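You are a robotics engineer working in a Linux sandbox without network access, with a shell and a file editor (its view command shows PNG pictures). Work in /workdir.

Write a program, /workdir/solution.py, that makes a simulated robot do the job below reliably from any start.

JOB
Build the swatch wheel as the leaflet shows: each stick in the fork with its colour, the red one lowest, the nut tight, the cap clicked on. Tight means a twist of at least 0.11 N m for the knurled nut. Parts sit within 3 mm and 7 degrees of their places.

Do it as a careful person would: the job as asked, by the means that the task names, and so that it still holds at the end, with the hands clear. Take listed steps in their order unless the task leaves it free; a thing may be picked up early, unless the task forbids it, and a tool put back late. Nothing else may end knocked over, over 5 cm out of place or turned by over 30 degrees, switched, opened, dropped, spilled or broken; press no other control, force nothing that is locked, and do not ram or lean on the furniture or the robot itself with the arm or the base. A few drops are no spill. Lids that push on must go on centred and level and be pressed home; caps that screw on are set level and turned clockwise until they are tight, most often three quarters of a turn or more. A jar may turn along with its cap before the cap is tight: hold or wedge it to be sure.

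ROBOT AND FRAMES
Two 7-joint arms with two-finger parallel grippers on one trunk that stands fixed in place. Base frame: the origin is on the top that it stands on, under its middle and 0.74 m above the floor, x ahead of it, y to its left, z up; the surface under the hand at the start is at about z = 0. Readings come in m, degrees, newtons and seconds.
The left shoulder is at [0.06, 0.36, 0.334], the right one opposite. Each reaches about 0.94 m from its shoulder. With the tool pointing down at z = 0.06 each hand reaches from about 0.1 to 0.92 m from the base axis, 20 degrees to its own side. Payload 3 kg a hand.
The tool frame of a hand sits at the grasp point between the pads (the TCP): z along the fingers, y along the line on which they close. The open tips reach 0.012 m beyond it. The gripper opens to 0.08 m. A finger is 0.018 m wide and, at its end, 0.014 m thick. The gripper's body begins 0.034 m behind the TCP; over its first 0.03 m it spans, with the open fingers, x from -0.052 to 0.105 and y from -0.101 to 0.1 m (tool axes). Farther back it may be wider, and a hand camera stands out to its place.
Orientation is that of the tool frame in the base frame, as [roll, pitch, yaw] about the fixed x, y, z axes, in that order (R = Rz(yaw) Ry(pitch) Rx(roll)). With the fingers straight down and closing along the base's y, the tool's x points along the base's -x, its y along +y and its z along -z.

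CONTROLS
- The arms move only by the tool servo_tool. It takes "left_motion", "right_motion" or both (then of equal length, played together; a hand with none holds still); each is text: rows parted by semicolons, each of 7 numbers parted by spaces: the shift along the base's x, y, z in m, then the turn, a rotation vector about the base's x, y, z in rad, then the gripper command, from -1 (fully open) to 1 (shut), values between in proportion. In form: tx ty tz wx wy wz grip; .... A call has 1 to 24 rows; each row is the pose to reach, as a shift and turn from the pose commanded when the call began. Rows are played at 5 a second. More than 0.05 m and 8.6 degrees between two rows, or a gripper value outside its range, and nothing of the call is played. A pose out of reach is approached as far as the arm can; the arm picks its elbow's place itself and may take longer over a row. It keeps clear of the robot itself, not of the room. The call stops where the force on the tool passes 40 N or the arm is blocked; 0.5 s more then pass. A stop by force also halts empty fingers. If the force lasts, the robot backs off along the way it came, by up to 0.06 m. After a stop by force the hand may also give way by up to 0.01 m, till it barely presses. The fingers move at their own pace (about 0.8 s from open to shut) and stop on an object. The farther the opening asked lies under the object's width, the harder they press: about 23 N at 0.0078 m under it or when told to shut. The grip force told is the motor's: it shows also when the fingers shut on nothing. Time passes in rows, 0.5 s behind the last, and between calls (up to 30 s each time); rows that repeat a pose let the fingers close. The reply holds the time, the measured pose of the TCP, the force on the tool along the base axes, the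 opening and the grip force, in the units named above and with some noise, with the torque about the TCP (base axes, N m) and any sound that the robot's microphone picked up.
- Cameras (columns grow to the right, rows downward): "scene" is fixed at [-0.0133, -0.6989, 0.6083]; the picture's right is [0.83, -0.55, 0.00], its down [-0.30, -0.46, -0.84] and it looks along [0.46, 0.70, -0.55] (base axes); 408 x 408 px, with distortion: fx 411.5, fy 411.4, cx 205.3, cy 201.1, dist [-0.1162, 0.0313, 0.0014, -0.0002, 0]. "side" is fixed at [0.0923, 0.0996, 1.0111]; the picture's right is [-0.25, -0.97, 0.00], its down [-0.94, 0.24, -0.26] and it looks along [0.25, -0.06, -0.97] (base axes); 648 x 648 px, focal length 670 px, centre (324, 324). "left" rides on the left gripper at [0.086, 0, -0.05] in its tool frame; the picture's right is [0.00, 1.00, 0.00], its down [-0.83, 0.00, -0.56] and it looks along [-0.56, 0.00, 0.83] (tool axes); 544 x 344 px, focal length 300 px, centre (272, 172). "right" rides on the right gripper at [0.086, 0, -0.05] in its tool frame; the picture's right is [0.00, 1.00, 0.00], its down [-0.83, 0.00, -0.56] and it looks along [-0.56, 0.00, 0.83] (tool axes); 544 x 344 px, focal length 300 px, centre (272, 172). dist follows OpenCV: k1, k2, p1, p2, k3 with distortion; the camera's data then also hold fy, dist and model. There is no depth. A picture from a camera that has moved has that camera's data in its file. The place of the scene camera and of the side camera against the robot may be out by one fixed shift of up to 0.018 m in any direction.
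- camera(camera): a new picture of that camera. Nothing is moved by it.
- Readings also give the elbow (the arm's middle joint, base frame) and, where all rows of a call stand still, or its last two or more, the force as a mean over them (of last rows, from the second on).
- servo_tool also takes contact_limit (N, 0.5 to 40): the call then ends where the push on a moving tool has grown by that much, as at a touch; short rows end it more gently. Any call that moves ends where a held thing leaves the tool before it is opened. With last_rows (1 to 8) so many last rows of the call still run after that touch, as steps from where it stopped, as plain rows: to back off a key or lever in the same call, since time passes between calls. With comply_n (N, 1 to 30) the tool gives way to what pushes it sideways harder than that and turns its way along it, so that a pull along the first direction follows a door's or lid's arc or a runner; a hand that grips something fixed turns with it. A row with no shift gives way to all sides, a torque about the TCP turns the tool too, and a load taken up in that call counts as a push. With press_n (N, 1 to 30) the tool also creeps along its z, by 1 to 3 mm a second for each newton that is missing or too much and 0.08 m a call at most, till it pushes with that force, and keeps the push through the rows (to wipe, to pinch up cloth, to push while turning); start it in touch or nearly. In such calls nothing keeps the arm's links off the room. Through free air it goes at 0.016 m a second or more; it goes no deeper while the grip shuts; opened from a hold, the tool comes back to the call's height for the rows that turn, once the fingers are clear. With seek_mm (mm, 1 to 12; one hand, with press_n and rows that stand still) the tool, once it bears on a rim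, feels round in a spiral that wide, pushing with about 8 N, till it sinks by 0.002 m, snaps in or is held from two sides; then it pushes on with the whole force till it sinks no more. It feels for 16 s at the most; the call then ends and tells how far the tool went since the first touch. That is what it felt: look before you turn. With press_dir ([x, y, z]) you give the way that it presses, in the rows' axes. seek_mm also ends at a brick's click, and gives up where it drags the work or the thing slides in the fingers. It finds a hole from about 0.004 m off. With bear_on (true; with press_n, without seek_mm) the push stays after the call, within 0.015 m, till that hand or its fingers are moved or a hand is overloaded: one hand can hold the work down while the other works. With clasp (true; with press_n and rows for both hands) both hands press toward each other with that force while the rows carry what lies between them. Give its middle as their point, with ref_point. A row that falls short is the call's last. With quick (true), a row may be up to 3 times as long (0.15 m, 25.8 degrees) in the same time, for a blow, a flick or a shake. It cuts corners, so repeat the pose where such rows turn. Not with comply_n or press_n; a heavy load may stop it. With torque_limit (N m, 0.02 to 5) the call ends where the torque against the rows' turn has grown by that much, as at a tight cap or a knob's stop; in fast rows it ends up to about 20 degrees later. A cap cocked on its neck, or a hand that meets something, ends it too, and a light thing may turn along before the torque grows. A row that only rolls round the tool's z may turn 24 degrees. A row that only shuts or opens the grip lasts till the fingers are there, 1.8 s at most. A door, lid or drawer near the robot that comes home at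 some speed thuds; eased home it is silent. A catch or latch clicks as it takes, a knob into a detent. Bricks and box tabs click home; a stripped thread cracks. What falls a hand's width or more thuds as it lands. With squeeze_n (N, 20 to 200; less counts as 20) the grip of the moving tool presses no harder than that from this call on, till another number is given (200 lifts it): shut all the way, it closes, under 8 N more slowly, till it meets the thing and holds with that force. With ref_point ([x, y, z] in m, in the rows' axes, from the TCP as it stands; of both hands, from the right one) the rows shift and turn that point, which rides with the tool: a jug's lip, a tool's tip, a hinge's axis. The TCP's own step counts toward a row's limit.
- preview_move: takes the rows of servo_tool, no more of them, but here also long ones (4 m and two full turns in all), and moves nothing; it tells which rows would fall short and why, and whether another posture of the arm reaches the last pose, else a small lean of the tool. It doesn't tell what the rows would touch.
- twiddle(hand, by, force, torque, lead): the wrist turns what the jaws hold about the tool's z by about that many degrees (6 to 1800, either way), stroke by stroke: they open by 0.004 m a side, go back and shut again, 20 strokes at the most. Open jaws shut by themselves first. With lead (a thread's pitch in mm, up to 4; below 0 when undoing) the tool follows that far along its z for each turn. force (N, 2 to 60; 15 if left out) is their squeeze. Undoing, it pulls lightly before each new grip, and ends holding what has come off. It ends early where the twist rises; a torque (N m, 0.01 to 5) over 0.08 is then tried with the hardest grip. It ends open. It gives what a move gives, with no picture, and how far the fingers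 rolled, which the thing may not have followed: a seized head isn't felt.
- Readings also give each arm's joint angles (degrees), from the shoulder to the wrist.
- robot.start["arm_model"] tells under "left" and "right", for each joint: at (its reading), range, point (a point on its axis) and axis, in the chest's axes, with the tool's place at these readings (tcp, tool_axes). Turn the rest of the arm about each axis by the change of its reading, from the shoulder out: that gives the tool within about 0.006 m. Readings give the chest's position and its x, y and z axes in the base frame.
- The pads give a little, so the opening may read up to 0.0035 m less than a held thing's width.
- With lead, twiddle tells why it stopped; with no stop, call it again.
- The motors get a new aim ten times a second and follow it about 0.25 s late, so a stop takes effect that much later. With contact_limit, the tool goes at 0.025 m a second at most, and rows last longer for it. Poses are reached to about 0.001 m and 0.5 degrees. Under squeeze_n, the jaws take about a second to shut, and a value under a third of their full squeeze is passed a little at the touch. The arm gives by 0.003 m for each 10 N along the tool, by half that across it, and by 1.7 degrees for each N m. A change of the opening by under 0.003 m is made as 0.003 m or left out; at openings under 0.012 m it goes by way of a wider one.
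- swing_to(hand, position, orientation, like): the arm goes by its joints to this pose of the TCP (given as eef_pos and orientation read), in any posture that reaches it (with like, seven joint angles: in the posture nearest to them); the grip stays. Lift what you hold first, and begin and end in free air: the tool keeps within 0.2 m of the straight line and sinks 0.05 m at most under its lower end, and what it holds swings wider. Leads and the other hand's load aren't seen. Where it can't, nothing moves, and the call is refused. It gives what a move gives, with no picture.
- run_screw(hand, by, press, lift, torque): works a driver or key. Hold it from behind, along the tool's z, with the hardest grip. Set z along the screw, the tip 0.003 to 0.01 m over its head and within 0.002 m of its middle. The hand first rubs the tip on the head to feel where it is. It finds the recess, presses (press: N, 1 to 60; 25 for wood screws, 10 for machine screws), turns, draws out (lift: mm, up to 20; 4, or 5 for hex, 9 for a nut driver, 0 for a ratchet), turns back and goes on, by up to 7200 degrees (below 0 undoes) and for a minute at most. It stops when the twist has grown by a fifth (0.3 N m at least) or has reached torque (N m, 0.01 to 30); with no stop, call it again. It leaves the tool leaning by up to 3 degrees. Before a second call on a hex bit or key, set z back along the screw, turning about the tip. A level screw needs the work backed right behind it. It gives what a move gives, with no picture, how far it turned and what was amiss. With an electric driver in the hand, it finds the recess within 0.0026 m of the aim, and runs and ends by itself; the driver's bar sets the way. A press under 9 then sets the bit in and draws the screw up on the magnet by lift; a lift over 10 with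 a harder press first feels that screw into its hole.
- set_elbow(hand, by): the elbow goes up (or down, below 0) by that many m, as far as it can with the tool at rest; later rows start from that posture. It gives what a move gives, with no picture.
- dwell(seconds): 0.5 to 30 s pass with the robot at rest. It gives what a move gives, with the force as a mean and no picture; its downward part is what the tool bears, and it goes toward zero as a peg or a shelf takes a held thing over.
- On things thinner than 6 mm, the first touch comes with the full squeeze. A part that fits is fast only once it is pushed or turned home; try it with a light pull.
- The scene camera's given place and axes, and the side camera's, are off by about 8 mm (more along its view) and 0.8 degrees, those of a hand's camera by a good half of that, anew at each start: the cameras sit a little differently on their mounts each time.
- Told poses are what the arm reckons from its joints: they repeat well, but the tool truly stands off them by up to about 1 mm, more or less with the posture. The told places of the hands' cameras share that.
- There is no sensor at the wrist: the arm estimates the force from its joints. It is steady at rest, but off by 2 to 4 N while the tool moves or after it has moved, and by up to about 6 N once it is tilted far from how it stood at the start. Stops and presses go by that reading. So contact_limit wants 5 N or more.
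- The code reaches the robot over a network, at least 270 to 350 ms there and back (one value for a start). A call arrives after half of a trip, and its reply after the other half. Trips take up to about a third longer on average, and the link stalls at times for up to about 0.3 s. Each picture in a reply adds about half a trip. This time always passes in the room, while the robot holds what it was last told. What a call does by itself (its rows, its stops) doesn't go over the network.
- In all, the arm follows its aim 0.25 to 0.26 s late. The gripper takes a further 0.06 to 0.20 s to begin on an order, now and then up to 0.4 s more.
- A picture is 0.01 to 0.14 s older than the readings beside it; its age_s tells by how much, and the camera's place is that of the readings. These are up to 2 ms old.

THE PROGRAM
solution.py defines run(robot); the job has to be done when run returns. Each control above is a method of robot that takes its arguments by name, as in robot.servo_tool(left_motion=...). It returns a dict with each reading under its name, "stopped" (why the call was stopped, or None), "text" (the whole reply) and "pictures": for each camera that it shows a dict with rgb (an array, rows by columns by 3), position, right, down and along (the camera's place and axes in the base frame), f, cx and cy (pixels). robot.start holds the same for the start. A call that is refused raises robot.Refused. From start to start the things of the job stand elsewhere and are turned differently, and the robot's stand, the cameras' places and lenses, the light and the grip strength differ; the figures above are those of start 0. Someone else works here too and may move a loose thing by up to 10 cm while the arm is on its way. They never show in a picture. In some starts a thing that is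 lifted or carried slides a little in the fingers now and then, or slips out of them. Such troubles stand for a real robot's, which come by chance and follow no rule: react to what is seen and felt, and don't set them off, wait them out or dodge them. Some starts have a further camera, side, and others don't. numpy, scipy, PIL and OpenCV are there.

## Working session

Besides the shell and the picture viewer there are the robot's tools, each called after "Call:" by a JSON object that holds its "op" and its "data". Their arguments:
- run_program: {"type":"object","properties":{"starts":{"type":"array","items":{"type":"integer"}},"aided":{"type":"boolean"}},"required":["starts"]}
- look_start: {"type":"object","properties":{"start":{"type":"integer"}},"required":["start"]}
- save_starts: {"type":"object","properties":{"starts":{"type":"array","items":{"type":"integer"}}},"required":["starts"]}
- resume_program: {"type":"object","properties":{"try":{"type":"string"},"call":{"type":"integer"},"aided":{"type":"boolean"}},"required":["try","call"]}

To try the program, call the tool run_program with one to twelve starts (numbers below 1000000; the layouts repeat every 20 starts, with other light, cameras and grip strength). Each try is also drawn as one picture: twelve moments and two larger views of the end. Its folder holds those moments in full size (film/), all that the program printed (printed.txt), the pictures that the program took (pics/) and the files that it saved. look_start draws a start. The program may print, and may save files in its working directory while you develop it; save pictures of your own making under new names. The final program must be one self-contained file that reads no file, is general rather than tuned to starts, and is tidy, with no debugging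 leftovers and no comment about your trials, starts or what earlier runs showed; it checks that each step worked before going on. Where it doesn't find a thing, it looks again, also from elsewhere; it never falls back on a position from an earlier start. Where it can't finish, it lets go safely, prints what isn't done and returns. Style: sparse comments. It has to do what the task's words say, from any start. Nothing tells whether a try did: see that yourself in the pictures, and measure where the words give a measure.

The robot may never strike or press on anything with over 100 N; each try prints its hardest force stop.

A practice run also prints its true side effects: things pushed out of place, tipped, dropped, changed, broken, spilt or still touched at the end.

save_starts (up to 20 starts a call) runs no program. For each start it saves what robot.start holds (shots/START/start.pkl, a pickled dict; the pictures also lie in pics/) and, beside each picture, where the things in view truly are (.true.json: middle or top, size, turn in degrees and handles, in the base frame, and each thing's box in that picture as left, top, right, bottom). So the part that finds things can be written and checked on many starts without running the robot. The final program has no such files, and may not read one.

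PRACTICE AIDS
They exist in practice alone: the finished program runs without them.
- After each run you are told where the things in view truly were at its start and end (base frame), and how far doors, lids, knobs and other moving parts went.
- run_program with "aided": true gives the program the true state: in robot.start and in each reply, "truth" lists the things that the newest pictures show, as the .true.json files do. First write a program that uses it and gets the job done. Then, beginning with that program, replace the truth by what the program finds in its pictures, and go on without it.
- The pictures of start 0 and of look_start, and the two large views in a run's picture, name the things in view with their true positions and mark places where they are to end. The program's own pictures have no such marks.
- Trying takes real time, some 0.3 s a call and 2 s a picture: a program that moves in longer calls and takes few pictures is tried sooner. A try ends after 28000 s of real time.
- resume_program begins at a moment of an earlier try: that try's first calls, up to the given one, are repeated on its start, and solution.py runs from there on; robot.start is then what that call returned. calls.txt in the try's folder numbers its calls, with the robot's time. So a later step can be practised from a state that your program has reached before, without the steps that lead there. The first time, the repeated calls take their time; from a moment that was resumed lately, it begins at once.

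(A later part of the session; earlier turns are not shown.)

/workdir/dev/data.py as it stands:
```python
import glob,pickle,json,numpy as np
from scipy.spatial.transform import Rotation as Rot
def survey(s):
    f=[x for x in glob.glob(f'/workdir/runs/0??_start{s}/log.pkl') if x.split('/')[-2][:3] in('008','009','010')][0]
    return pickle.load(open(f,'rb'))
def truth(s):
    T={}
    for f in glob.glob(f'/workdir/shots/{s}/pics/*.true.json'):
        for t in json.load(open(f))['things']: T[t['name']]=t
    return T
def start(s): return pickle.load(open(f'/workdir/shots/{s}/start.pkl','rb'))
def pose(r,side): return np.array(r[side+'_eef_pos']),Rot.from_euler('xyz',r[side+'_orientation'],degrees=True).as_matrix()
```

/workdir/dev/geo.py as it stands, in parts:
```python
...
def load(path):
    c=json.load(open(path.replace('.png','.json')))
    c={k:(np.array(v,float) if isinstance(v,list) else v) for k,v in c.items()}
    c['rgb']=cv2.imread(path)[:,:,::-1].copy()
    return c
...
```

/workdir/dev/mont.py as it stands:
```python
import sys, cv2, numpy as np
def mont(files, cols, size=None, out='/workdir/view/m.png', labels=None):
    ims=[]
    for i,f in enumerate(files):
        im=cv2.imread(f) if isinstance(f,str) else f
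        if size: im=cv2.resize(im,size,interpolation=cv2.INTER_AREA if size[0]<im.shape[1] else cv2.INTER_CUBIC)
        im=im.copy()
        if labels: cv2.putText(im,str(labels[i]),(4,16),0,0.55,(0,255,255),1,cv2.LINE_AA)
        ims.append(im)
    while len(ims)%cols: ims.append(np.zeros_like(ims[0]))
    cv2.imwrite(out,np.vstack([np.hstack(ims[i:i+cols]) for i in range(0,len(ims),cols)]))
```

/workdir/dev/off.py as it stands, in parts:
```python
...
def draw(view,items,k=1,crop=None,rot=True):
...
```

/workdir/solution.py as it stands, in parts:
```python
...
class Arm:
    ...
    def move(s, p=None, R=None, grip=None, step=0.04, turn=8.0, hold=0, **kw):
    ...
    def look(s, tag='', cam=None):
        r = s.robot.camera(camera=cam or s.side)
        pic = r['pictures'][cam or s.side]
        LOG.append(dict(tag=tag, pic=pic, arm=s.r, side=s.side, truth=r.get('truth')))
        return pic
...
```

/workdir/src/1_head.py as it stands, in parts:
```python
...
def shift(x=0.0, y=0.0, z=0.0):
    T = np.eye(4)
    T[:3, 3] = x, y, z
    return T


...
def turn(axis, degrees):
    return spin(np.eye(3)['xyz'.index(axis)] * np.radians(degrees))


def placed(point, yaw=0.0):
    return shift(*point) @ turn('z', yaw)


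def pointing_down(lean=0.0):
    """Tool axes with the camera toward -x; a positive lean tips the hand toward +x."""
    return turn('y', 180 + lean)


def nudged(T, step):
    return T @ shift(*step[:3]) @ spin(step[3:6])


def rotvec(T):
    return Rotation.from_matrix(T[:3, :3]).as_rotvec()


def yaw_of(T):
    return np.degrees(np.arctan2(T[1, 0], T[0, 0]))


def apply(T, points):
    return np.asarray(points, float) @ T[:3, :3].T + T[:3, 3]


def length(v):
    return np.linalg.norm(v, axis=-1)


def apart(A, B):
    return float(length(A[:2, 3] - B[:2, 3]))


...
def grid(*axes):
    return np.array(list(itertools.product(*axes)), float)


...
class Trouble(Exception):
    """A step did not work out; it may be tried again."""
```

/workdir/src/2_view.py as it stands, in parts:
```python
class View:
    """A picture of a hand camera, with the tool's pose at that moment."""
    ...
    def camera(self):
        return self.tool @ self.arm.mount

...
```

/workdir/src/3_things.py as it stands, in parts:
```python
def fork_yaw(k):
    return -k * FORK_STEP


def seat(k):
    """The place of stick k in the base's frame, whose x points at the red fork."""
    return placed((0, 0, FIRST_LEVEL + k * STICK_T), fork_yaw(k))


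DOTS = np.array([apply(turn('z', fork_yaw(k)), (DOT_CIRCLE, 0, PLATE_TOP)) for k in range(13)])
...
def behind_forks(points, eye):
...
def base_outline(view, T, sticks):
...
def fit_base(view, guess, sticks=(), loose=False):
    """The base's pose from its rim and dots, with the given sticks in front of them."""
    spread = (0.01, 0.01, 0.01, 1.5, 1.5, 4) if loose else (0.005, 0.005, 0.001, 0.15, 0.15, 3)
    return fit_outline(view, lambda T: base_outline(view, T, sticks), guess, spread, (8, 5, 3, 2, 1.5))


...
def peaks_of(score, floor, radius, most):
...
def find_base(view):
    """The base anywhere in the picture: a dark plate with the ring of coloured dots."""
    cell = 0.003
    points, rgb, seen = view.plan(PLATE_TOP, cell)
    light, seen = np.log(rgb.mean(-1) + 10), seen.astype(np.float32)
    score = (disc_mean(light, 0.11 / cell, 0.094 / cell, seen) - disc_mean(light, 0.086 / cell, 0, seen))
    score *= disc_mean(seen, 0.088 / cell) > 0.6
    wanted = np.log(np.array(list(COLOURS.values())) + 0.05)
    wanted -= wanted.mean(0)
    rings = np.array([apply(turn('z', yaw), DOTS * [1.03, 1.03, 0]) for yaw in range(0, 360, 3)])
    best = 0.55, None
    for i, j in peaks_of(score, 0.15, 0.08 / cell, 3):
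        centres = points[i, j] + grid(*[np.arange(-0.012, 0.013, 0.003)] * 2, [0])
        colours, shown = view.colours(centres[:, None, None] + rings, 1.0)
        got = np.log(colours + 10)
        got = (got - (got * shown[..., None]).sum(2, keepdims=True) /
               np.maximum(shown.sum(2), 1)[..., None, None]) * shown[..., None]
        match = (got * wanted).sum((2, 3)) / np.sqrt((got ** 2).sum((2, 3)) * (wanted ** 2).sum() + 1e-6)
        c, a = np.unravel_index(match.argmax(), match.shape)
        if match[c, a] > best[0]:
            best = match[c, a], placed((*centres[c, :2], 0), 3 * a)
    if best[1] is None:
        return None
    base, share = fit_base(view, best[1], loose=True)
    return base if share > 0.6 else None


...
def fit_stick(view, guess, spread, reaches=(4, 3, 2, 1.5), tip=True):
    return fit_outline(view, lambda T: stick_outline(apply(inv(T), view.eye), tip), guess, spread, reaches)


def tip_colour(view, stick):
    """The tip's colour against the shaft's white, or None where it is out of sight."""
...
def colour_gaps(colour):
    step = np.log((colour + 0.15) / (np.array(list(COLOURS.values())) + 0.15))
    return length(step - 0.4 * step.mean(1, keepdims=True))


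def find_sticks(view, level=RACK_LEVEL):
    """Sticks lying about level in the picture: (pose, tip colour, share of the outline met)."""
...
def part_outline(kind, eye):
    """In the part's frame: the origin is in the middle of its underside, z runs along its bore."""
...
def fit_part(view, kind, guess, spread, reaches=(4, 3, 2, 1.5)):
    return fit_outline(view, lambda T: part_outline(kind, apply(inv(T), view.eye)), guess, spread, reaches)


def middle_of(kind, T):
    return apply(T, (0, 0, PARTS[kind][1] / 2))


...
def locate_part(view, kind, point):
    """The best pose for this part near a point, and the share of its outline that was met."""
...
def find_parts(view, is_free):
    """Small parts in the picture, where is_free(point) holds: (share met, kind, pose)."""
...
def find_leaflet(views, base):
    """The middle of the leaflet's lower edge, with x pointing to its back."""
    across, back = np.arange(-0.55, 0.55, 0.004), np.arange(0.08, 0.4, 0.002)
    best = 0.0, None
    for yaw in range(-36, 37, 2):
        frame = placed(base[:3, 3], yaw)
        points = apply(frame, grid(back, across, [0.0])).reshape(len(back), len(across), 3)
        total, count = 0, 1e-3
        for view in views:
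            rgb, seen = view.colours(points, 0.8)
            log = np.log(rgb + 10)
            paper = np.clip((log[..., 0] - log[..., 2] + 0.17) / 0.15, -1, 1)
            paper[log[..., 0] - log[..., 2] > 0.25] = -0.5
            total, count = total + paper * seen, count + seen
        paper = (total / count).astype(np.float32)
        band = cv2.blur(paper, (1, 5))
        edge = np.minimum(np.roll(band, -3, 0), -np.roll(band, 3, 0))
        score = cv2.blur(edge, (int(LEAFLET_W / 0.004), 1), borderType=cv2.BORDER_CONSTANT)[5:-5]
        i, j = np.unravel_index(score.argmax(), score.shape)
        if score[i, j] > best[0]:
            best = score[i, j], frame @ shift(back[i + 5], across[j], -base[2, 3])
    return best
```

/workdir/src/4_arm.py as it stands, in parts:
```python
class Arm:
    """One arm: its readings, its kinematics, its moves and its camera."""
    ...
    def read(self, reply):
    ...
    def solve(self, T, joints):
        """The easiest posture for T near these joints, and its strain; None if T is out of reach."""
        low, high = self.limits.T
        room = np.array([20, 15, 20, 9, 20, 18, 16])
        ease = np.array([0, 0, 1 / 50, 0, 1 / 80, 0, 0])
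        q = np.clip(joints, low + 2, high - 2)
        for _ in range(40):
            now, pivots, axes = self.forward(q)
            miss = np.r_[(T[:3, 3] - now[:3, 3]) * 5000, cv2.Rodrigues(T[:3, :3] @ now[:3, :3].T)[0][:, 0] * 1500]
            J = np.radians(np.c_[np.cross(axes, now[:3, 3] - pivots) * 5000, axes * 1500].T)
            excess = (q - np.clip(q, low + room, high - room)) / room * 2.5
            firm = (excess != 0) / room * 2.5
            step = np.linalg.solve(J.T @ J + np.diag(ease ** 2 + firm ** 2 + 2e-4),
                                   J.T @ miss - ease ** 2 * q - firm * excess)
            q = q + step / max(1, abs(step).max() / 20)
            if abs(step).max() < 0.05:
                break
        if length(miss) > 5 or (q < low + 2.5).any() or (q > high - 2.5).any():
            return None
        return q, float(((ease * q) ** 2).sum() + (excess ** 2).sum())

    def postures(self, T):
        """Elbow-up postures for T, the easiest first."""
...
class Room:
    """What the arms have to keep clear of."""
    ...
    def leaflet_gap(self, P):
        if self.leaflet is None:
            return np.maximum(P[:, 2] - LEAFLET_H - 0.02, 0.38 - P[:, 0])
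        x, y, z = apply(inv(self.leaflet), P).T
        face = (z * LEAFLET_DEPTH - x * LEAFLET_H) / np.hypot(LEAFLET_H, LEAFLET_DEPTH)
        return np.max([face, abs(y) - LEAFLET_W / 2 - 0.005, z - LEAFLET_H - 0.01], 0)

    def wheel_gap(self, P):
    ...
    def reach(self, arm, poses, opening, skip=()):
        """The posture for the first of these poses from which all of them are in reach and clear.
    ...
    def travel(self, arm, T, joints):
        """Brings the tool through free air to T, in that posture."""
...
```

```bash
cd /workdir/dev; sed -i 's/room = np.array(\[20, 15, 20, 9, 20, 18, 16\])/room = np.array([20, 15, 20, 8, 20, 18, 14])/' ../src/4_arm.py; cat > t4.py <<'E'
from off import *
W=pickle.load(open('/workdir/dev/world.pkl','rb'))
def above(g,h=.1):
    b=-g[:3,2]; return shift(*(b[:2]*h*.9),h)@g
for s in range(20):
    t0=time.time()
    rb=types.SimpleNamespace(start=start(s)); arms=[Arm(rb,'left'),Arm(rb,'right')]; room=Room(arms); T=truth(s)
    for a in arms: a.joints=a.postures(placed((0.36,0.42*a.outward,0.52),-45*a.outward)@pointing_down())[0][0]
    room.base=placed((*W[s]['base'][:2,3],0),180); room.leaflet=W[s]['leaf']
    S={n.split()[0]:placed((*t['centre'][:2],.017),t['yaw'])@shift(-.0555) for n,t in T.items() if 'stick' in n}
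    room.racks=list(S.values()); out=[]
    for k,c in enumerate(ORDER):
        room.stack=k; res=[]
        opts=sorted((abs(l)*.08+(d!=.04)*.5,d,l) for d in (.04,.03,.048) for l in (0,10,20,30,36))
        for c0,d,lean in opts:
            if res and min(res)[0]<c0+.3: break
            for a in arms:
                G=shift(d)@pointing_down(lean)@shift(z=-.008)
                g=S[c]@G; p=room.base@seat(k)@G
                r1=room.reach(a,[above(g),g],.021,('racks',))
                r2=r1 and room.reach(a,[shift(z=.09-.002*k)@p,shift(z=.003)@p],.012,('wheel',))
                if r2: res.append((max(r1[1],r2[1])+c0,a.side[0],lean,'' if d==.04 else '@%d'%(d*1e3),max(r1[1],r2[1])))
        b=min(res) if res else None
        if not b or b[4]>3:
            rev=[(a.side[0],l,round(r[1],1)) for a in arms for l in (-15,0,15,30) for g in [S[c]@shift(.045)@turn('z',180)@pointing_down(l)@shift(z=-.008)] for r in [room.reach(a,[above(g),g],.021,('racks',))] if r]
            out.append(str(rev[:3]))
        out.append('%s:%s'%(c[:3],'NONE' if not b else '%s%d%s/%.1f'%b[1:]) if not b or b[0]>1.7 else b[1]+str(b[2] or '')+b[3])
    print(s,' '.join(out),'%.1fs'%(time.time()-t0))
E
python3 t4.py
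```

```text
0 r l r r r@48 r l l r l bro:l20/0.3 r l 0.8s
1 l l r r l l l r10 l l l l l 0.5s
2 l l l [] gre:NONE r20 l l r10 l l l [] gre:NONE [('r', -15, 0.0), ('r', 0, 6.6)] bla:r20/3.8 1.7s
3 r l r10@48 r l r l l r l bro:r0/2.9 r l 0.9s
4 r l r r l10 r l pin:r10@48/0.4 r l l10 r l 0.8s
5 r l10@48 r r tea:l20/0.5 r l pin:r36/0.4 r l20 bro:r10/1.0 l [] bla:r30/3.9 1.9s
6 l l r r r r l r r r l l r 0.3s
7 l10 l r r r10@48 r l r10 r l l10 l [('r', -15, 0.0), ('r', 0, 6.6)] bla:r20/3.6 1.8s
8 r r r r r r r r r l bro:l20/0.1 r r 0.6s
9 l l r r l r l l r l l l l 0.4s
10 r l r r l r l l r l l10 l l 0.5s
11 l l l r l r l r10 l l l l l@30 0.5s
12 l l l r l l l l l l l l l 0.3s
13 r r r r r r l l r l r r l 0.5s
14 red:l10@48/1.9 r yel:l20/2.9 r@30 r blu:l20/0.2 r l l20 l bro:l20/0.1 r r 2.1s
15 l l r r l r l r10 l l l10 l bla:r10@30/2.8 1.3s
16 l l r r r20 r l r10 l bei:r20/0.6 l [] gre:NONE bla:r10/3.0 1.8s
17 r l l10 r r r l l r l l10@48 r l 0.6s
18 l r l r r l l r l r l l r 0.3s
19 l l r r l10 r l r l l l10 l bla:l20@48/0.2 1.1s
```

```bash
cd /workdir
cat > src/5_job.py <<'E'
VANTAGES = [(0.33, 0.33, 30), (0.30, 0.05, 30), (0.22, 0.22, 40), (0.42, 0.36, 22), (0.25, 0.42, 36), (0.42, 0.1, 22)]
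STICK_OPENING = 0.019
STICK_POINTS = grid(np.linspace(-RING_R, TIP_END, 9), (-0.006, 0.006), [-STICK_T / 2])


def above(T, rise=0.1):
    """A tool pose drawn back from T, upward and the way that the hand leans."""
    return shift(*(-0.9 * rise * T[:2, 2]), rise) @ T


def lowest(T, points):
    return apply(T, points)[:, 2].min()


def fingertips(width):
    return grid((-0.009, 0.009), (-width / 2 - 0.014, width / 2 + 0.014), [FINGER_TIP])


def stick_grasp(at, lean, reverse=False):
    """The tool's pose in the frame of the stick that it holds."""
    return shift(at) @ turn('z', 180 * reverse) @ pointing_down(lean) @ shift(z=-0.008)


def part_grasp(yaw, lean=0):
    return placed((0, 0, 0.014), yaw) @ pointing_down(lean)


class Job:
    def __init__(self, robot):
        self.robot = robot
        self.arms = [Arm(robot, 'left'), Arm(robot, 'right')]
        self.room = Room(self.arms)
        self.sticks, self.parked, self.last = {}, set(), None

    # Getting about

    def park(self, arm):
        if arm not in self.parked:
            T = placed((0.36, 0.42 * arm.outward, 0.52), -45 * arm.outward) @ pointing_down()
            self.rise(arm)
            self.room.travel(arm, T, arm.postures(T)[0][0])
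            self.parked.add(arm)

    def rise(self, arm, height=0.12):
        if arm.aim[2, 3] < height - 0.01:
            arm.move(shift(z=height - arm.aim[2, 3]) @ arm.aim)

    def go(self, arm, T, joints=None):
        if joints is None:
            found = self.room.reach(arm, [T], arm.opening)
            if found is None:
                raise Trouble('a place is out of reach of the %s arm' % arm.side)
            joints = found[0]
        for other in self.arms:
            if other is not arm:
                self.park(other)
        self.parked.discard(arm)
        self.last = arm
        self.rise(arm, min(0.12, T[2, 3]))
        self.room.travel(arm, T, joints)

    def view_from(self, arm, eye, yaw, lean):
        T = turn('z', yaw) @ pointing_down(lean)
        self.go(arm, shift(*(eye - apply(T, arm.mount[:3, 3]))) @ T)
        arm.move(opening=0.08)
        return arm.look()

    def overviews(self, vantages=VANTAGES):
        for (x, y, lean), arm in itertools.product(vantages, self.arms):
            try:
                yield self.view_from(arm, np.array([x, y * arm.outward, 0.5]), 0, lean)
            except Trouble as trouble:
                print('A view is left out:', trouble)

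    # Finding things

    def survey(self):
        for arm in self.arms:
            arm.move(shift(-0.03, 0, 0.39 - arm.aim[2, 3]) @ arm.aim)
        views, more = [], self.overviews()
        for view in more:
            if not any(v.arm is view.arm for v in views):
                cast = np.median(view.rgb.reshape(-1, 3), 0) / TABLE_TINT
                view.arm.gains = (cast.mean() / cast).astype(np.float32)
            views.append(view)
            bases = [b for b in map(find_base, views[::-1]) if b is not None] if len(views) >= 4 else []
            if bases:
                break
        else:
            raise Trouble('the base is nowhere to be seen')
        self.room.base = placed((*bases[0][:2, 3], 0), yaw_of(bases[0]))
        self.room.leaflet = find_leaflet(views, self.room.base)
        for arm in self.arms[::-1]:
            self.calibrate(arm)
        self.room.leaflet = find_leaflet(views, self.room.base)
        dbg('leaflet', self.room.leaflet[:3, 3], yaw_of(self.room.leaflet))
        sightings = [s for view in views for s in find_sticks(view)]
        while True:
            self.name_sticks(sightings)
            self.room.racks = list(self.sticks.values())
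            self.name_parts(views)
            view = next(more, None) if len(self.sticks) < 13 or len(self.room.parts) < 4 else None
            if view is None:
                break
            views.append(view)
            sightings += find_sticks(view)
        dbg('found', {c: T[:3, 3] * 1e3 for c, T in list(self.sticks.items()) + list(self.room.parts.items())})

    def calibrate(self, arm):
        """Works out where the camera truly sits on the hand, from views of the base."""
        for _ in range(3):
            tools, bases = [], []
            for yaw, lean, height, aside in ((0, 30, 0.27, 0), (0, 30, 0.22, 0.06), (-60, 20, 0.22, 0), (-130, 30, 0.24, -0.04),
                                             (-190, 15, 0.22, 0), (-190, 30, 0.3, 0.05)):
                yaw *= arm.outward
                eye = apply(placed(self.room.base[:3, 3], yaw), (-height * np.tan(np.radians(30 - lean)), aside, height))
                try:
                    view = self.view_from(arm, eye, yaw, lean)
                except Trouble:
                    continue
                base = find_base(view)
                if base is not None:
                    tools.append(view.tool)
                    bases.append(inv(view.camera) @ base)

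            def misses(x):
                base = placed(x[6:9], x[9])
                errors = [inv(base) @ T @ nudged(arm.mount, x) @ B for T, B in zip(tools, bases)]
                return np.concatenate([np.r_[E[:3, 3] / 0.0004, rotvec(E) / 0.002] for E in errors] +
                                      [x[:3] / 0.015, x[3:6] / 0.03, x[8:9] / 0.0002])

            if len(tools) >= 4:
                guess = tools[0] @ arm.mount @ bases[0]
                fit = least_squares(misses, np.r_[np.zeros(6), guess[:2, 3], 0, yaw_of(guess)], loss='soft_l1',
                                    x_scale=[0.001] * 9 + [0.1])
                dbg('calibration', arm.side, fit.x[:9] * 1e3, '\n', fit.fun[:-7].reshape(-1, 6))
                if abs(fit.fun).max() < 8:
                    arm.mount, arm.finger_margin = nudged(arm.mount, fit.x), 6
                    self.room.base = placed((*fit.x[6:8], 0), fit.x[9])
                    return
            self.seek_base()
        raise Trouble('the %s camera could not be calibrated' % arm.side)

    def seek_base(self):
        for view in self.overviews(VANTAGES[1:] + VANTAGES[:1]):
            base = find_base(view)
            if base is not None:
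                self.room.base = placed((*base[:2, 3], 0), yaw_of(base))
                return
        raise Trouble('the base is nowhere to be seen')

    def name_sticks(self, sightings):
        """Gives each stick that is still loose the colour that fits it best."""
        groups = []
        for stick, colour, share in sorted(sightings, key=lambda s: -s[2]):
            if not self.behind_leaflet(stick[:3, 3]) and apart(stick, self.room.base) > 0.006:
                near = [g for g in groups if length(apply(g[0], (0.055, 0, 0)) - apply(stick, (0.055, 0, 0))) < 0.014]
                if near:
                    near[0][1].append(colour_gaps(colour))
                else:
                    groups.append((stick, [colour_gaps(colour)]))
        if groups:
            gaps = np.minimum([np.min(g[1], 0) for g in groups], 0.6)[:, self.room.stack:]
            for i, j in zip(*linear_sum_assignment(gaps)):
                if gaps[i, j] < 0.45:
                    self.sticks[ORDER[self.room.stack + j]] = groups[i][0]

    def behind_leaflet(self, point):
        if self.room.leaflet is None:
            return False
        x, y, _ = apply(inv(self.room.leaflet), point)
        return x > -0.005 and abs(y) < LEAFLET_W / 2 + 0.005

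    def on_bare_top(self, view, point):
        line = np.linspace(point, view.eye, 60)
        hidden = self.room.leaflet is not None and self.room.leaflet_gap(line).min() < 0.003
        for slot in self.room.racks + list(self.sticks.values()):
            x, y, _ = apply(inv(slot), line[line[:, 2] < 0.03]).T
            hidden |= ((abs(x - 0.055) < 0.067) & (abs(y) < 0.022)).any()
        return (not hidden and self.room.wheel_gap(line).min() > 0.003 and length(point[:2]) > 0.05 and
                -0.05 < point[0] < 0.72 and all(length(point[:2] - a.shoulder[:2]) > 0.095 for a in self.arms))

    def name_parts(self, views, kinds=tuple(PARTS)):
        found = [f for view in views for f in find_parts(view, lambda point: self.on_bare_top(view, point))]
        for kind in kinds:
            same = [(share, T) for share, k, T in found if k == kind and share > 0.45]
            votes = [sum(s ** 2 for s, U in same if length(middle_of(kind, T) - middle_of(kind, U)) < 0.01) + share
                     for share, T in same]
            if same:
                self.room.parts[kind] = same[int(np.argmax(votes))][1]

    def placed_sticks(self):
        return [self.room.base @ seat(k) for k in range(self.room.stack)]

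    def sight_base(self, view, held=None):
        """The base as this picture shows it."""
        sticks = self.placed_sticks() + ([] if held is None else [view.tool @ held])
        base, share = fit_base(view, self.room.base, sticks)
        dbg('base', base[:3, 3] * 1e3, np.degrees(rotvec(inv(self.room.base) @ base)), share)
        if share < 0.55:
            raise Trouble('the base is not where it was')
        self.room.base = placed((*base[:2, 3], 0), yaw_of(base))
        return base

    # Sticks

    def plan_stick(self, k):
        """The arm and the grasp that take stick k most easily to its fork."""
        room, stick, best = self.room, self.sticks[ORDER[k]], None
        grasps = sorted((0.08 * lean + 0.5 * (at != 0.04), at, lean) for at in (0.04, 0.03, 0.048) for lean in (0, 10, 20, 30, 36))
        for (cost, at, lean), arm in itertools.product(grasps, self.arms):
            cost += 0.2 * (arm is not self.last)
            if best and best[0] < cost + 0.1:
                continue
            grasp = stick_grasp(at, lean)
            pick = room.reach(arm, [above(stick @ grasp), stick @ grasp], STICK_OPENING, ['racks'])
            place = pick and room.reach(arm, self.poses_on_pin(k, inv(grasp)), STICK_W, ['wheel'])
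            if place and (best is None or cost + max(pick[1], place[1]) < best[0]):
                best = cost + max(pick[1], place[1]), arm, grasp, pick[0], place[0]
        return best and best[1:]

    def poses_on_pin(self, k, held):
        return [self.room.base @ placed((0, 0, z), fork_yaw(k)) @ inv(held) for z in (0.115, seat(k)[2, 3] + 0.004)]

    def sight_stick(self, view, colour):
        guess = self.sticks[colour]
        stick, share = fit_stick(view, guess, (0.003, 0.003, 0.0005, 0.2, 0.2, 2), (8, 5, 3, 2, 1.5))
        tint = tip_colour(view, stick)
        dbg('stick', colour, (inv(guess) @ stick)[:3, 3] * 1e3, share, tint)
        if share < 0.7:
            raise Trouble('the %s stick is not where it was' % colour)
        self.sticks[colour] = stick
        return stick

    def take_stick(self, colour, arm, grasp, joints):
        self.go(arm, above(self.sticks[colour] @ grasp), joints)
        arm.move(opening=STICK_OPENING)
        arm.move(shift(z=0.025) @ self.sight_stick(arm.look(), colour) @ grasp)
        stick = self.sight_stick(arm.look(), colour)
        if arm.move(stick @ grasp, contact_limit=8):
            raise Trouble('the fingers met something beside the %s stick' % colour)
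        arm.move(opening=0.0)
        if not 0.007 < arm.width < 0.013:
            raise Trouble('the fingers missed the %s stick' % colour)
        held = inv(arm.pose) @ stick
        held[1, 3] = 0
        arm.load = apply(held, STICK_POINTS)
        arm.move(shift(z=0.025) @ arm.aim, step=0.01, rest=0)
        arm.move(above(stick @ grasp))
        return held

    def sight_held_stick(self, view, held):
        stick, share = fit_stick(view, view.tool @ held, (0.003, 0.001, 0.002, 1.0, 3, 1.0), (8, 5, 3, 2, 1.5), tip=False)
        now = inv(view.tool) @ stick
        dbg('held', (inv(held) @ now)[:3, 3] * 1e3, np.degrees(rotvec(inv(held) @ now)), share)
        if share < 0.5:
            raise Trouble('the stick is not in the fingers as it was')
        return now

    def thread_stick(self, k, arm, held, joints):
        def over_pin(z, ahead=0.0):
            return base @ placed((0, 0, z), fork_yaw(k)) @ shift(ahead) @ inv(held)

        self.go(arm, self.poses_on_pin(k, held)[0], joints)
        arm.move()
        view = arm.look()
        base = self.sight_base(view, held)
        eye = apply(inv(held), arm.mount[:3, 3])
        ahead = max(0.0, 0.045 + 0.07 * eye[0] / eye[2])
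        for attempt in range(5):
            arm.move(over_pin(PIN_TOP + 0.007, ahead), rest=2)
            view = arm.look()
            held = self.sight_held_stick(view, held)
            base = self.sight_base(view, held)
            arm.move(over_pin(PIN_TOP + 0.003))
            dbg('hover', (inv(base) @ arm.pose @ held)[:3, 3] * 1e3)
            stopped = arm.move(over_pin(PIN_TOP - 0.005), step=0.002, contact_limit=6)
            view = arm.look()
            now = self.sight_held_stick(view, held)
            hole = (inv(self.sight_base(view, held) @ turn('z', fork_yaw(k))) @ view.tool @ now)[:3, 3]
            dbg('hole', hole * 1e3)
            if not stopped and hole[2] < PIN_TOP - 0.0025:
                break
            held = now
            arm.move(shift(z=0.008) @ arm.aim)
        else:
            raise Trouble('the stick does not go on the pin')
        drop = -lowest(inv(held), fingertips(STICK_W)) - STICK_T / 2 + 0.001
        arm.move(over_pin(seat(k)[2, 3] + drop), contact_limit=8)
        dbg_view(View(self.robot.camera(camera=arm.side)['pictures'][arm.side], arm))
        arm.move(opening=0.018)
        arm.load = None
        arm.move(shift(z=0.125 - arm.aim[2, 3]) @ arm.aim)

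    def stick_is_seated(self, k, view):
        base = self.sight_base(view, inv(view.tool) @ self.room.base @ seat(k))
        stick, share = fit_stick(view, base @ seat(k), (0.0005, 0.0005, 0.003, 1, 3, 2), (6, 4, 3, 2, 1.5))
        off = inv(base @ seat(k)) @ stick
        dbg('seated', off[:3, 3] * 1e3, np.degrees(rotvec(off)), share)
        return share > 0.5 and length(apply(off, (0.055, 0, 0)) - (0.055, 0, 0)) < 0.002

    def add_stick(self, k):
        colour = ORDER[k]
        plan = self.plan_stick(k)
        if not plan:
            raise Trouble('no grasp for the %s stick' % colour)
        arm, grasp, pick, place = plan
        dbg('PLAN', colour, arm.side, grasp[:3, 3], pick, place)
        held = self.take_stick(colour, arm, grasp, pick)
        self.thread_stick(k, arm, held, place)
        if not self.stick_is_seated(k, arm.look()):
            print('not seated')
        del self.sticks[colour]
        self.room.stack += 1

    # Round parts

    def sight_part(self, view, kind):
        guess = self.room.parts[kind]
        T, share = locate_part(view, kind, middle_of(kind, guess))
        dbg('part', kind, T[:3, 3] * 1e3, (T - guess)[:3, 3] * 1e3, share)
        if share < 0.5:
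            raise Trouble('the %s is not where it was' % kind)
        self.room.parts[kind] = T
        return T

    def plan_part(self, kind):
        room, best = self.room, None
        for arm, yaw in itertools.product(self.arms, range(0, 360, 20)):
            T = shift(*room.parts[kind][:3, 3]) @ part_grasp(yaw)
            pick = room.reach(arm, [T @ shift(-0.035, 0, -0.105), T], 2 * PARTS[kind][0] + 0.014, [kind])
            place = pick and self.plan_hub(arm)
            if place and (best is None or max(pick[1], place[0]) < best[0]):
                best = max(pick[1], place[0]), arm, yaw, pick[0]
        return best and best[1:]

    def plan_hub(self, arm):
        plans = []
        for yaw in (0, -30, -60, -90, -120, -150):
            T = placed((*self.room.base[:2, 3], 0.125), yaw * arm.outward) @ pointing_down()
            found = self.room.reach(arm, [T, shift(z=-0.06) @ T], 0.04, ['wheel'])
            if found:
                plans.append((found[1] + 0.002 * abs(yaw), yaw * arm.outward, found[0]))
        return min(plans, key=lambda p: p[0], default=None)

    def take_part(self, kind):
        plan = self.plan_part(kind)
        if not plan:
            raise Trouble('no grasp for the %s' % kind)
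        arm, yaw, joints = plan
        dbg('PLAN', kind, arm.side, yaw, joints)
        radius = PARTS[kind][0]
        self.go(arm, shift(*self.room.parts[kind][:3, 3]) @ part_grasp(yaw) @ shift(-0.035, 0, -0.105), joints)
        arm.move(opening=2 * radius + 0.014, rest=2)
        part = placed(self.sight_part(arm.look(), kind)[:3, 3], yaw)
        grasp = shift(*part[:2, 3]) @ part_grasp(yaw)
        arm.move(shift(z=0.025) @ grasp)
        self.sight_part(arm.look(), kind)
        if arm.move(grasp, contact_limit=8):
            raise Trouble('the fingers met something beside the %s' % kind)
        arm.move(opening=0.0)
        if not -0.005 < arm.width - 2 * radius < 0.002:
            raise Trouble('the fingers missed the %s' % kind)
        held = inv(arm.pose) @ part
        held[1, 3] = 0
        held = self.sight_held_part(arm.look(), kind, held)
        del self.room.parts[kind]
        arm.move(shift(z=0.11) @ arm.aim)
        return arm, held

    def sight_held_part(self, view, kind, held):
        T, share = fit_part(view, kind, view.tool @ held, (0.0003, 0.002, 0.0005, 0.3, 1, 0.01), (6, 4, 3, 2, 1.5))
        now = inv(view.tool) @ T
        dbg('held', kind, (inv(held) @ now)[:3, 3] * 1e3, np.degrees(rotvec(inv(held) @ now)), share)
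        return now

    def bring_to_pin(self, kind, arm, held):
        _, yaw, joints = self.plan_hub(arm)
        self.go(arm, placed((*self.room.base[:2, 3], 0.125), yaw) @ pointing_down(), joints)
        arm.move()
        view = arm.look()
        base = self.sight_base(view)
        self.sight_held_part(view, kind, held)
        hub = base @ turn('z', yaw - yaw_of(base))
        arm.move(hub @ shift(z=PIN_TOP + 0.003) @ inv(held), rest=2)
        view = arm.look()
        self.sight_held_part(view, kind, held)
        base = self.sight_base(view)
        return base @ turn('z', yaw - yaw_of(base))

    def add_ring(self, kind, level):
        arm, held = self.take_part(kind)
        hub = self.bring_to_pin(kind, arm, held)
        arm.move(hub @ shift(z=PIN_TOP + 0.002) @ inv(held))
        if arm.move(hub @ shift(z=level) @ inv(held), contact_limit=10):
            raise Trouble('the %s does not go on the pin' % kind)
        arm.move(opening=2 * PARTS[kind][0] + 0.008)
        arm.move(shift(z=0.125 - arm.aim[2, 3]) @ arm.aim)
        arm.look()

    def build(self):
        self.survey()
        self.add_ring('collar', 0.034)
        for k in range(13):
            self.add_stick(k)
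        self.add_ring('washer', 0.0515)


def run(robot):
    job = Job(robot)
    try:
        job.build()
    except Trouble as trouble:
        print('Not finished:', trouble)
E
cat > dev/tail.py <<'E'


import pickle, sys, time, traceback
np.set_printoptions(precision=2, suppress=True, linewidth=200)
LOG = dict(calls=[], views=[])
def dbg(*a):
    if not getattr(dbg, 'quiet', False): print('[%d]' % len(LOG['calls']), *[round(v, 4) if isinstance(v, float) else v for v in a])
def dbg_view(v):
    f = sys._getframe(2)
    LOG['views'].append(dict(call=len(LOG['calls']) - 1, side=v.arm.side, tool=v.tool, width=v.width, mount=v.arm.mount, gains=v.arm.gains, tag='%s:%d' % (f.f_code.co_name, f.f_lineno)))
    dbg('view', len(LOG['views']) - 1, f.f_code.co_name)
class Recorder:
    def __init__(s, robot, old=None, n=0):
        s.robot, s.old, s.n = robot, old, n
        s.Refused = robot.Refused
        s.start = LOG['start'] = old['start'] if old else robot.start
    def __getattr__(s, name):
        def call(**kw):
            i = len(LOG['calls'])
            dbg.quiet = i < s.n - 1 and s.robot is not None and not getattr(s.robot, 'offline', False)
            if i < s.n:
                nm, _, r = s.old['calls'][i]
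                assert nm == name, 'replay differs at %d: %s, not %s' % (i, name, nm)
            else:
                try: r = getattr(s.robot, name)(**kw)
                except s.Refused as e: r = str(e)
            LOG['calls'].append((name, kw, r))
            if isinstance(r, str): raise s.Refused(r)
            return r
        return call
_run = run
def run(robot):
    old = pickle.load(open(REPLAY[0], 'rb')) if REPLAY else None
    try: _run(Recorder(robot, old, REPLAY[1] if REPLAY else 0))
    except Exception: traceback.print_exc(file=sys.stdout)
    finally:
        pickle.dump(LOG, open('log.pkl', 'wb'))
        print('calls', len(LOG['calls']), 'views', len(LOG['views']), 'cpu', round(time.process_time()))
E
cat > dev/build.sh <<'E'
#!/bin/bash
# build.sh [final | RUNDIR NCALLS]
cd /workdir
if [ "$1" = final ]; then cat src/[1-8]*.py | grep -vE '^\s*dbg(_view)?\(' > solution.py
else cat src/[1-8]*.py $EXTRA > solution.py
  if [ -n "$1" ]; then echo "REPLAY = ('$(ls -d /workdir/runs/$1*)/log.pkl', $2)" >> solution.py; else echo "REPLAY = None" >> solution.py; fi
  cat dev/tail.py >> solution.py
fi
python3 -m py_compile solution.py && wc -l solution.py
E
chmod +x dev/build.sh
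python3 - <<'E'
s=open('/workdir/src/3_things.py').read()
s=s.replace('''    best = 0.0, None
    for yaw in range(-36''','''    best = 0.12, None
    for yaw in range(-36''').replace('''-base[2, 3])
    return best
''','''-base[2, 3])
    return best[1]
''')
open('/workdir/src/3_things.py','w').write(s)
E
dev/build.sh
```

```text
1247 solution.py
```

Call:
{"op": "run_program", "data": {"starts": [0]}}

```text
start 0: the program ran to its end; ended at 92 s after 56 calls; force stops 0; side effects: none; picture: runs/012_start0/film.png
truly, at the start (base frame, m): hub collar middle [0.475, 0.249, 0.006], turned -8.0 degrees; red display stick middle [0.335, 0.25, 0.018], turned 20.0 degrees; orange display stick middle [0.39, -0.196, 0.018], turned -2.0 degrees; yellow display stick middle [0.301, 0.34, 0.018], turned 20.0 degrees; green display stick middle [0.357, 0.19, 0.018], turned 20.0 degrees; teal display stick middle [0.387, -0.26, 0.018], turned -2.0 degrees; blue display stick middle [0.324, 0.28, 0.018], turned 20.0 degrees; purple display stick middle [0.392, -0.164, 0.018], turned -2.0 degrees; pink display stick middle [0.385, -0.324, 0.018], turned -2.0 degrees; white display stick middle [0.346, 0.22, 0.018], turned 20.0 degrees; beige display stick middle [0.389, -0.228, 0.018], turned -2.0 degrees; brown display stick middle [0.313, 0.31, 0.018], turned 20.0 degrees; grey display stick middle [0.368, 0.16, 0.018], turned 20.0 degrees; black display stick middle [0.386, -0.292, 0.018], turned -2.0 degrees; hub washer middle [0.139, 0.234, 0.004], turned 62.0 degrees; knurled nut middle [0.35, -0.38, 0.006], turned -147.0 degrees
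truly, at the end (base frame, m): hub collar middle [0.475, 0.249, 0.006], turned -8.0 degrees; red display stick middle [0.335, 0.25, 0.018], turned 20.0 degrees; orange display stick middle [0.39, -0.196, 0.018], turned -2.0 degrees; yellow display stick middle [0.301, 0.34, 0.018], turned 20.0 degrees; green display stick middle [0.357, 0.19, 0.018], turned 20.0 degrees; teal display stick middle [0.387, -0.26, 0.018], turned -2.0 degrees; blue display stick middle [0.324, 0.28, 0.018], turned 20.0 degrees; purple display stick middle [0.392, -0.164, 0.018], turned -2.0 degrees; pink display stick middle [0.385, -0.324, 0.018], turned -2.0 degrees; white display stick middle [0.346, 0.22, 0.018], turned 20.0 degrees; beige display stick middle [0.389, -0.228, 0.018], turned -2.0 degrees; brown display stick middle [0.313, 0.31, 0.018], turned 20.0 degrees; grey display stick middle [0.368, 0.16, 0.018], turned 20.0 degrees; black display stick middle [0.386, -0.292, 0.018], turned -2.0 degrees; hub washer middle [0.139, 0.234, 0.004], turned 62.0 degrees; knurled nut middle [0.35, -0.38, 0.006], turned -147.0 degrees
.0799 F [0.4 2.2 0.6] q [ 35.7  12.4   2.1 133.4  20.1  60.   23.8] 
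[41] view 10 view_from
[42]   l [332.5 -22.  142.9] w 0.0799 F [-0.2  1.2  0.1] q [ 54.8  13.9   0.3 128.4  -2.1  57.5  -3.8] 
[43]   l [332.7 -21.5 143. ] w 0.0799 F [0.  1.1 0.1] q [ 54.7  13.9   0.3 128.4  -1.9  57.4  -3.7] 
[44] view 11 view_from
[45]   l [257.4 -11.7 153.2] w 0.0799 F [-1.4  2.3  0. ] q [ 68.4   5.2   2.2 141.  -32.2  54.8 -35.9] 
[46]   l [257.9 -12.  153.3] w 0.0799 F [-3.   1.1  0. ] q [ 68.4   5.2   2.1 140.9 -32.   54.8 -35.8] 
[47] view 12 view_from
[48]   l [309.8   1.8 149.3] w 0.0799 F [-0.1  0.4  0.3] q [  56.8   -0.6   -3.   154.2  -34.5   18.5 -104.1] 
[49]   l [309.6   1.6 149.2] w 0.0799 F [-0.1  0.7  0.6] q [  56.8   -0.6   -3.   154.2  -34.6   18.6 -104. ] 
[50] view 13 view_from
[51]   l [262.6 -40.2 213.8] w 0.0799 F [-0.2  1.3  1.6] q [ 60.2  -9.4   6.  152.4 -52.9  29.9 -78.6] 
[52]   l [262.7 -39.9 213.7] w 0.0799 F [-1.3  0.2  0.8] q [ 60.2  -9.4   6.  152.4 -52.9  29.9 -78.5] 
[53] view 14 view_from
[53] calibration left [ -3.46  -5.68  -8.64 -14.55  -2.45   3.14 318.82  -0.21  -0.02] 
 [[-0.6   0.02 -0.79 -0.84 -0.03  0.38]
 [ 0.93 -0.42 -0.17 -1.79 -6.29 -0.32]
 [-1.13  0.06 -0.37  0.24  0.45 -0.23]
 [ 0.72  0.32  3.06  1.84 -4.93  0.18]]
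[53] leaflet [ 0.52 -0.01  0.  ] 2.0
[53] found {'white': array([295.63, 199.51,  17.06]), 'yellow': array([251.73, 319.02,  17.03]), 'red': array([284.52, 229.25,  17.  ]), 'beige': array([ 333.96, -227.23,   17.05]), 'orange': array([ 335.06, -195.35,   16.98]), 'pink': array([ 329.96, -322.61,   16.99]), 'purple': array([ 335.48, -164.82,   16.89]), 'blue': array([273.48, 259.3 ,  16.92]), 'black': array([ 331.27, -290.82,   16.97]), 'green': array([306.55, 168.19,  17.  ]), 'teal': array([ 332.46, -258.91,   17.02]), 'grey': array([317.35, 139.51,  17.02]), 'brown': array([262.32, 287.85,  17.06]), 'collar': array([476.01, 246.8 ,  -0.  ]), 'washer': array([142.59, 233.71,  -0.06]), 'nut': array([ 351.42, -381.32,   -0.06]), 'cap': array([ 163.5 , -118.69,    8.44])}
[53] PLAN collar left 340 [ 15.57   9.29   0.   144.14   0.    26.56  -4.43]
[54]   l [509.2 235.1 118.7] w 0.0799 F [ 1.3 -0.6  2.2] q [ 15.6   9.3  -0.1 144.2   0.2  26.4  -4.5] 
[55]   l [509.2 234.8 118.6] w 0.0333 F [ 1.7 -0.4  2.5] q [ 15.7   9.3  -0.1 144.2   0.1  26.4  -4.5] 
[56] view 15 take_part
[56] part collar [474.71 248.39  -0.16] [-1.3   1.59 -0.16] 0.4713
Not finished: the collar is not where it was
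calls 56 views 16 cpu 12
```

```bash
cd /workdir; cat >> dev/off.py <<'E'
def run_dir(n): return sorted(glob.glob('/workdir/runs/%s*'%n))[-1]
def load(n):
    L=pickle.load(open(run_dir(n)+'/log.pkl','rb')); V=[]
    last={v['side']:v for v in L['views']}
    for v in L['views']:
        a=types.SimpleNamespace(side=v['side'],pose=v['tool'],width=v['width'],mount=last[v['side']]['mount'],gains=last[v['side']]['gains'],finger_margin=6)
        w=View(L['calls'][v['call']][2]['pictures'][v['side']],a); w.tag=v['tag']; w.call=v['call']; V.append(w)
    return L,V
def pts(T,o): return apply(T,o[:,:3])
def show(V,idx,cols=3,k=1,out='/workdir/view/a.png'):
    mont([draw(V[i],[]) for i in idx],cols,None if cols<=3 else (1632//cols,1032//cols),out,['%d %s'%(i,V[i].tag) for i in idx])
E
grep -A7 "calibration right" runs/012*/printed.txt; grep -c refused runs/012*/printed.txt; head -3 runs/012*/calls.txt | cut -c1-200; tail -2 runs/012*/calls.txt | cut -c1-200; cd dev; python3 - <<'E'
from off import *
L,V=load('012'); ims=[]
for i in range(4,15):
    v=V[i]; b=find_base(v)
    if b is None: print(i,None); ims.append(draw(v,[])); continue
    print(i,b[:3,3]*1e3,np.degrees(rotvec(turn('z',180)@b)),fit_base(v,b,loose=True)[1])
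    ims.append(draw(v,[(pts(b,base_outline(v,b,[])),(0,0,255))]))
v=V[15]; T,sh=locate_part(v,'collar',np.array([.475,.2485,.006]))
ims.append(draw(v,[(pts(T,part_outline('collar',apply(inv(T),v.eye))),(0,0,255))],6,(T[:3,3],(544,344))))
mont(ims,4,(408,258),'/workdir/view/a.png',range(4,20))
E
```

```text
[36] calibration right [  4.53  -2.54   2.22 -10.09 -10.23  -0.92 320.26  -0.14  -0.  ] 
 [[ 0.08 -0.04  0.86 -0.02  1.15 -0.41]
 [ 0.15  0.18 -1.1   3.39 -1.63  0.3 ]
 [-0.27 -1.08 -0.64 -5.1  -0.1   0.1 ]
 [ 0.24 -0.29 -0.33 -1.04  2.98 -0.04]
 [-0.22  1.78  2.58  3.55 -0.64  0.04]]
[37]   r [ 320.9 -236.9  387.4] w 0.0799 F [ 0.2 -0.2 -0.1] q [ 33.2 -53.9   6.7 157.7 -21.4  74.6 -63.6] 
[38]   r [ 359.9 -420.4  520.1] w 0.0799 F [ 0.  -1.1  0.6] q [-11.2 -43.9  -0.1 130.1   0.   93.8 -56.2] 
0
1 1.3 s servo_tool
2 2.9 s servo_tool
3 6.3 s swing_to
55 91.6 s servo_tool
56 91.9 s camera
4 [319.91  -1.93   2.64] [-0.59 -0.45 -0.02] 0.9980551249696393
5 None
6 [322.03  -1.57   1.93] [ 0.6  -0.98  0.17] 1.0
7 [321.98   1.62   2.55] [ 0.25 -0.06  0.05] 0.9949762570685234
8 [320.28   2.24   2.19] [0.34 1.01 0.18] 0.9083335685191181
9 [320.71   0.71   2.93] [0.88 0.6  0.03] 0.9906718137616733
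10 None
11 [319.05  -0.22  -0.34] [-0.12 -0.   -0.35] 0.9950137236481341
12 [318.44  -0.04  -0.09] [-0.22 -0.7  -0.43] 0.9712117426827841
13 [319.26  -0.23  -0.17] [ 0.03  0.06 -0.41] 0.9156270107776084
14 [318.52  -0.33   1.2 ] [ 0.21 -0.53 -0.37] 0.9998084501588727
```

View /workdir/view/a.png

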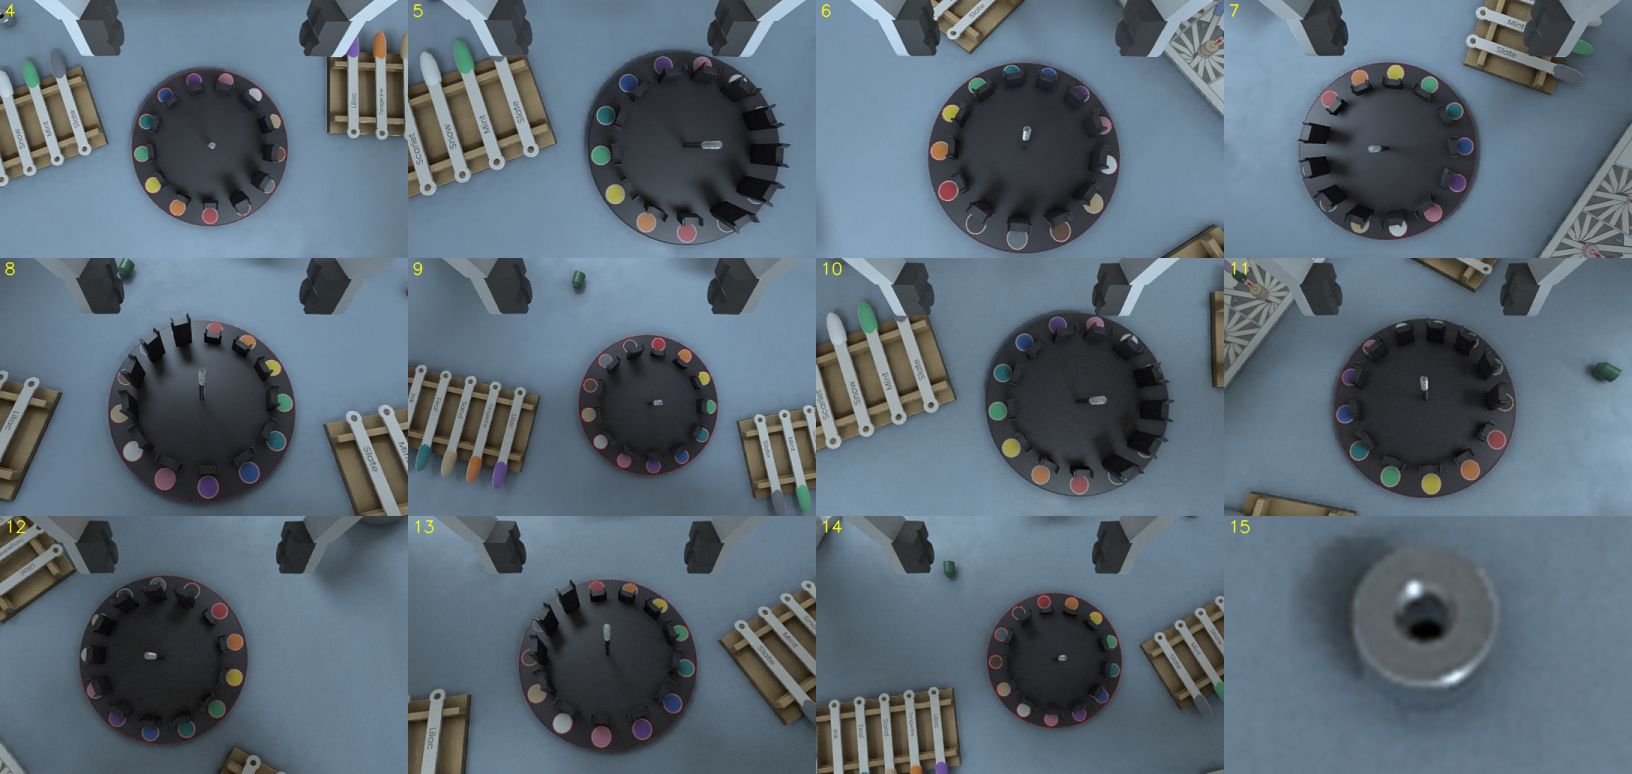

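```bash
cd /workdir; python3 - <<'E'
s=open('src/3_things.py').read()
s=s.replace('''    rings = np.array([apply(turn('z', yaw), DOTS * [1.03, 1.03, 0]) for yaw in range(0, 360, 3)])
    best = 0.55, None
    for i, j in peaks_of(score, 0.15, 0.08 / cell, 3):
        centres = points[i, j] + grid(*[np.arange(-0.012, 0.013, 0.003)] * 2, [0])
        colours, shown = view.colours(centres[:, None, None] + rings, 1.0)
''','''    spots, yaws = DOTS * [1.03, 1.03, 1], range(0, 360, 3)
    rings = np.array([apply(turn('z', yaw), spots) for yaw in yaws])
    best = 0.5, None
    for i, j in peaks_of(score, 0.15, 0.08 / cell, 3):
        middle = points[i, j] * [1, 1, 0]
        centres = middle + grid(*[np.arange(-0.015, 0.016, 0.003)] * 2, [0])
        colours, shown = view.colours(centres[:, None, None] + rings, 1.0)
        shown &= [~behind_forks(spots, apply(inv(placed(middle, yaw)), view.eye)) for yaw in yaws]
''').replace("placed((*centres[c, :2], 0), 3 * a)","placed(centres[c], yaws[a])")
s=s.replace("(0.005, 0.005, 0.001, 0.15, 0.15, 3)","(0.005, 0.005, 0.001, 0.03, 0.03, 3)").replace("(0.01, 0.01, 0.01, 1.5, 1.5, 4)","(0.01, 0.01, 0.01, 0.7, 0.7, 4)")
open('src/3_things.py','w').write(s)
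s=open('src/5_job.py').read()
a=s.index("    def calibrate("); b=s.index("    def seek_base(")
s=s[:a]+'''    def calibrate(self, arm, far_views):
        """Works out where the camera truly sits on the hand, from views of the base."""
        for _ in range(3):
            views = [view for view in far_views if view.arm is arm]
            for yaw, lean, height, aside in CALIBRATION_VIEWS:
                behind = height * np.tan(np.radians(29 - lean))
                eye = apply(placed(self.room.base[:3, 3], yaw * arm.outward), (-behind, aside * arm.outward, height))
                try:
                    views.append(self.view_from(arm, eye, yaw * arm.outward, lean))
                except Trouble as trouble:
                    print('A view is left out:', trouble)
            seen = [(view.tool, inv(view.camera) @ base) for view in views for base in [find_base(view)] if base is not None]

            def misses(x):
                rows = [x[:3] / 0.015, x[3:6] / 0.03, x[8:9] / 0.0002]
                for tool, base in seen:
                    error = inv(placed(x[6:9], x[9])) @ tool @ nudged(arm.mount, x) @ base
                    far = length(base[:3, 3]) ** 2
                    rows += [error[:3, 3] / (0.0003 + far * np.array([0.003, 0.003, 0.008])), rotvec(error) / (0.015, 0.015, 0.003)]
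                return np.concatenate(rows)

            if len(seen) >= 5:
                fit = least_squares(misses, np.r_[np.zeros(6), self.room.base[:3, 3], yaw_of(self.room.base)],
                                    loss='cauchy', f_scale=2, x_scale=[0.001] * 9 + [0.1])
                dbg('calibration', arm.side, fit.x[:9] * 1e3, '\\n', fit.fun[7:].reshape(-1, 6))
                if abs(fit.fun[-30:]).max() < 6:
                    arm.mount, arm.finger_margin = nudged(arm.mount, fit.x), 6
                    self.room.base = placed((*fit.x[6:8], 0), fit.x[9])
                    return
            self.seek_base()
        raise Trouble('the %s camera could not be calibrated' % arm.side)

'''+s[b:]
s=s.replace("self.calibrate(arm)","self.calibrate(arm, views)")
s=s.replace("STICK_OPENING =","""CALIBRATION_VIEWS = [(0, 29, 0.36, 0), (0, 29, 0.2, 0.04), (-20, 0, 0.18, 0), (-90, 10, 0.19, 0), (-170, 0, 0.18, 0),
                     (-190, 20, 0.22, -0.04), (-190, 20, 0.38, 0.08)]
STICK_OPENING =""")
s=s.replace("""        if share < 0.5:
            raise Trouble('the %s is not where it was' % kind)""","""        if share < 0.3:
            raise Trouble('the %s is not where it was' % kind)""")
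open('src/5_job.py','w').write(s)
E
dev/build.sh
```

```text
1249 solution.py
```

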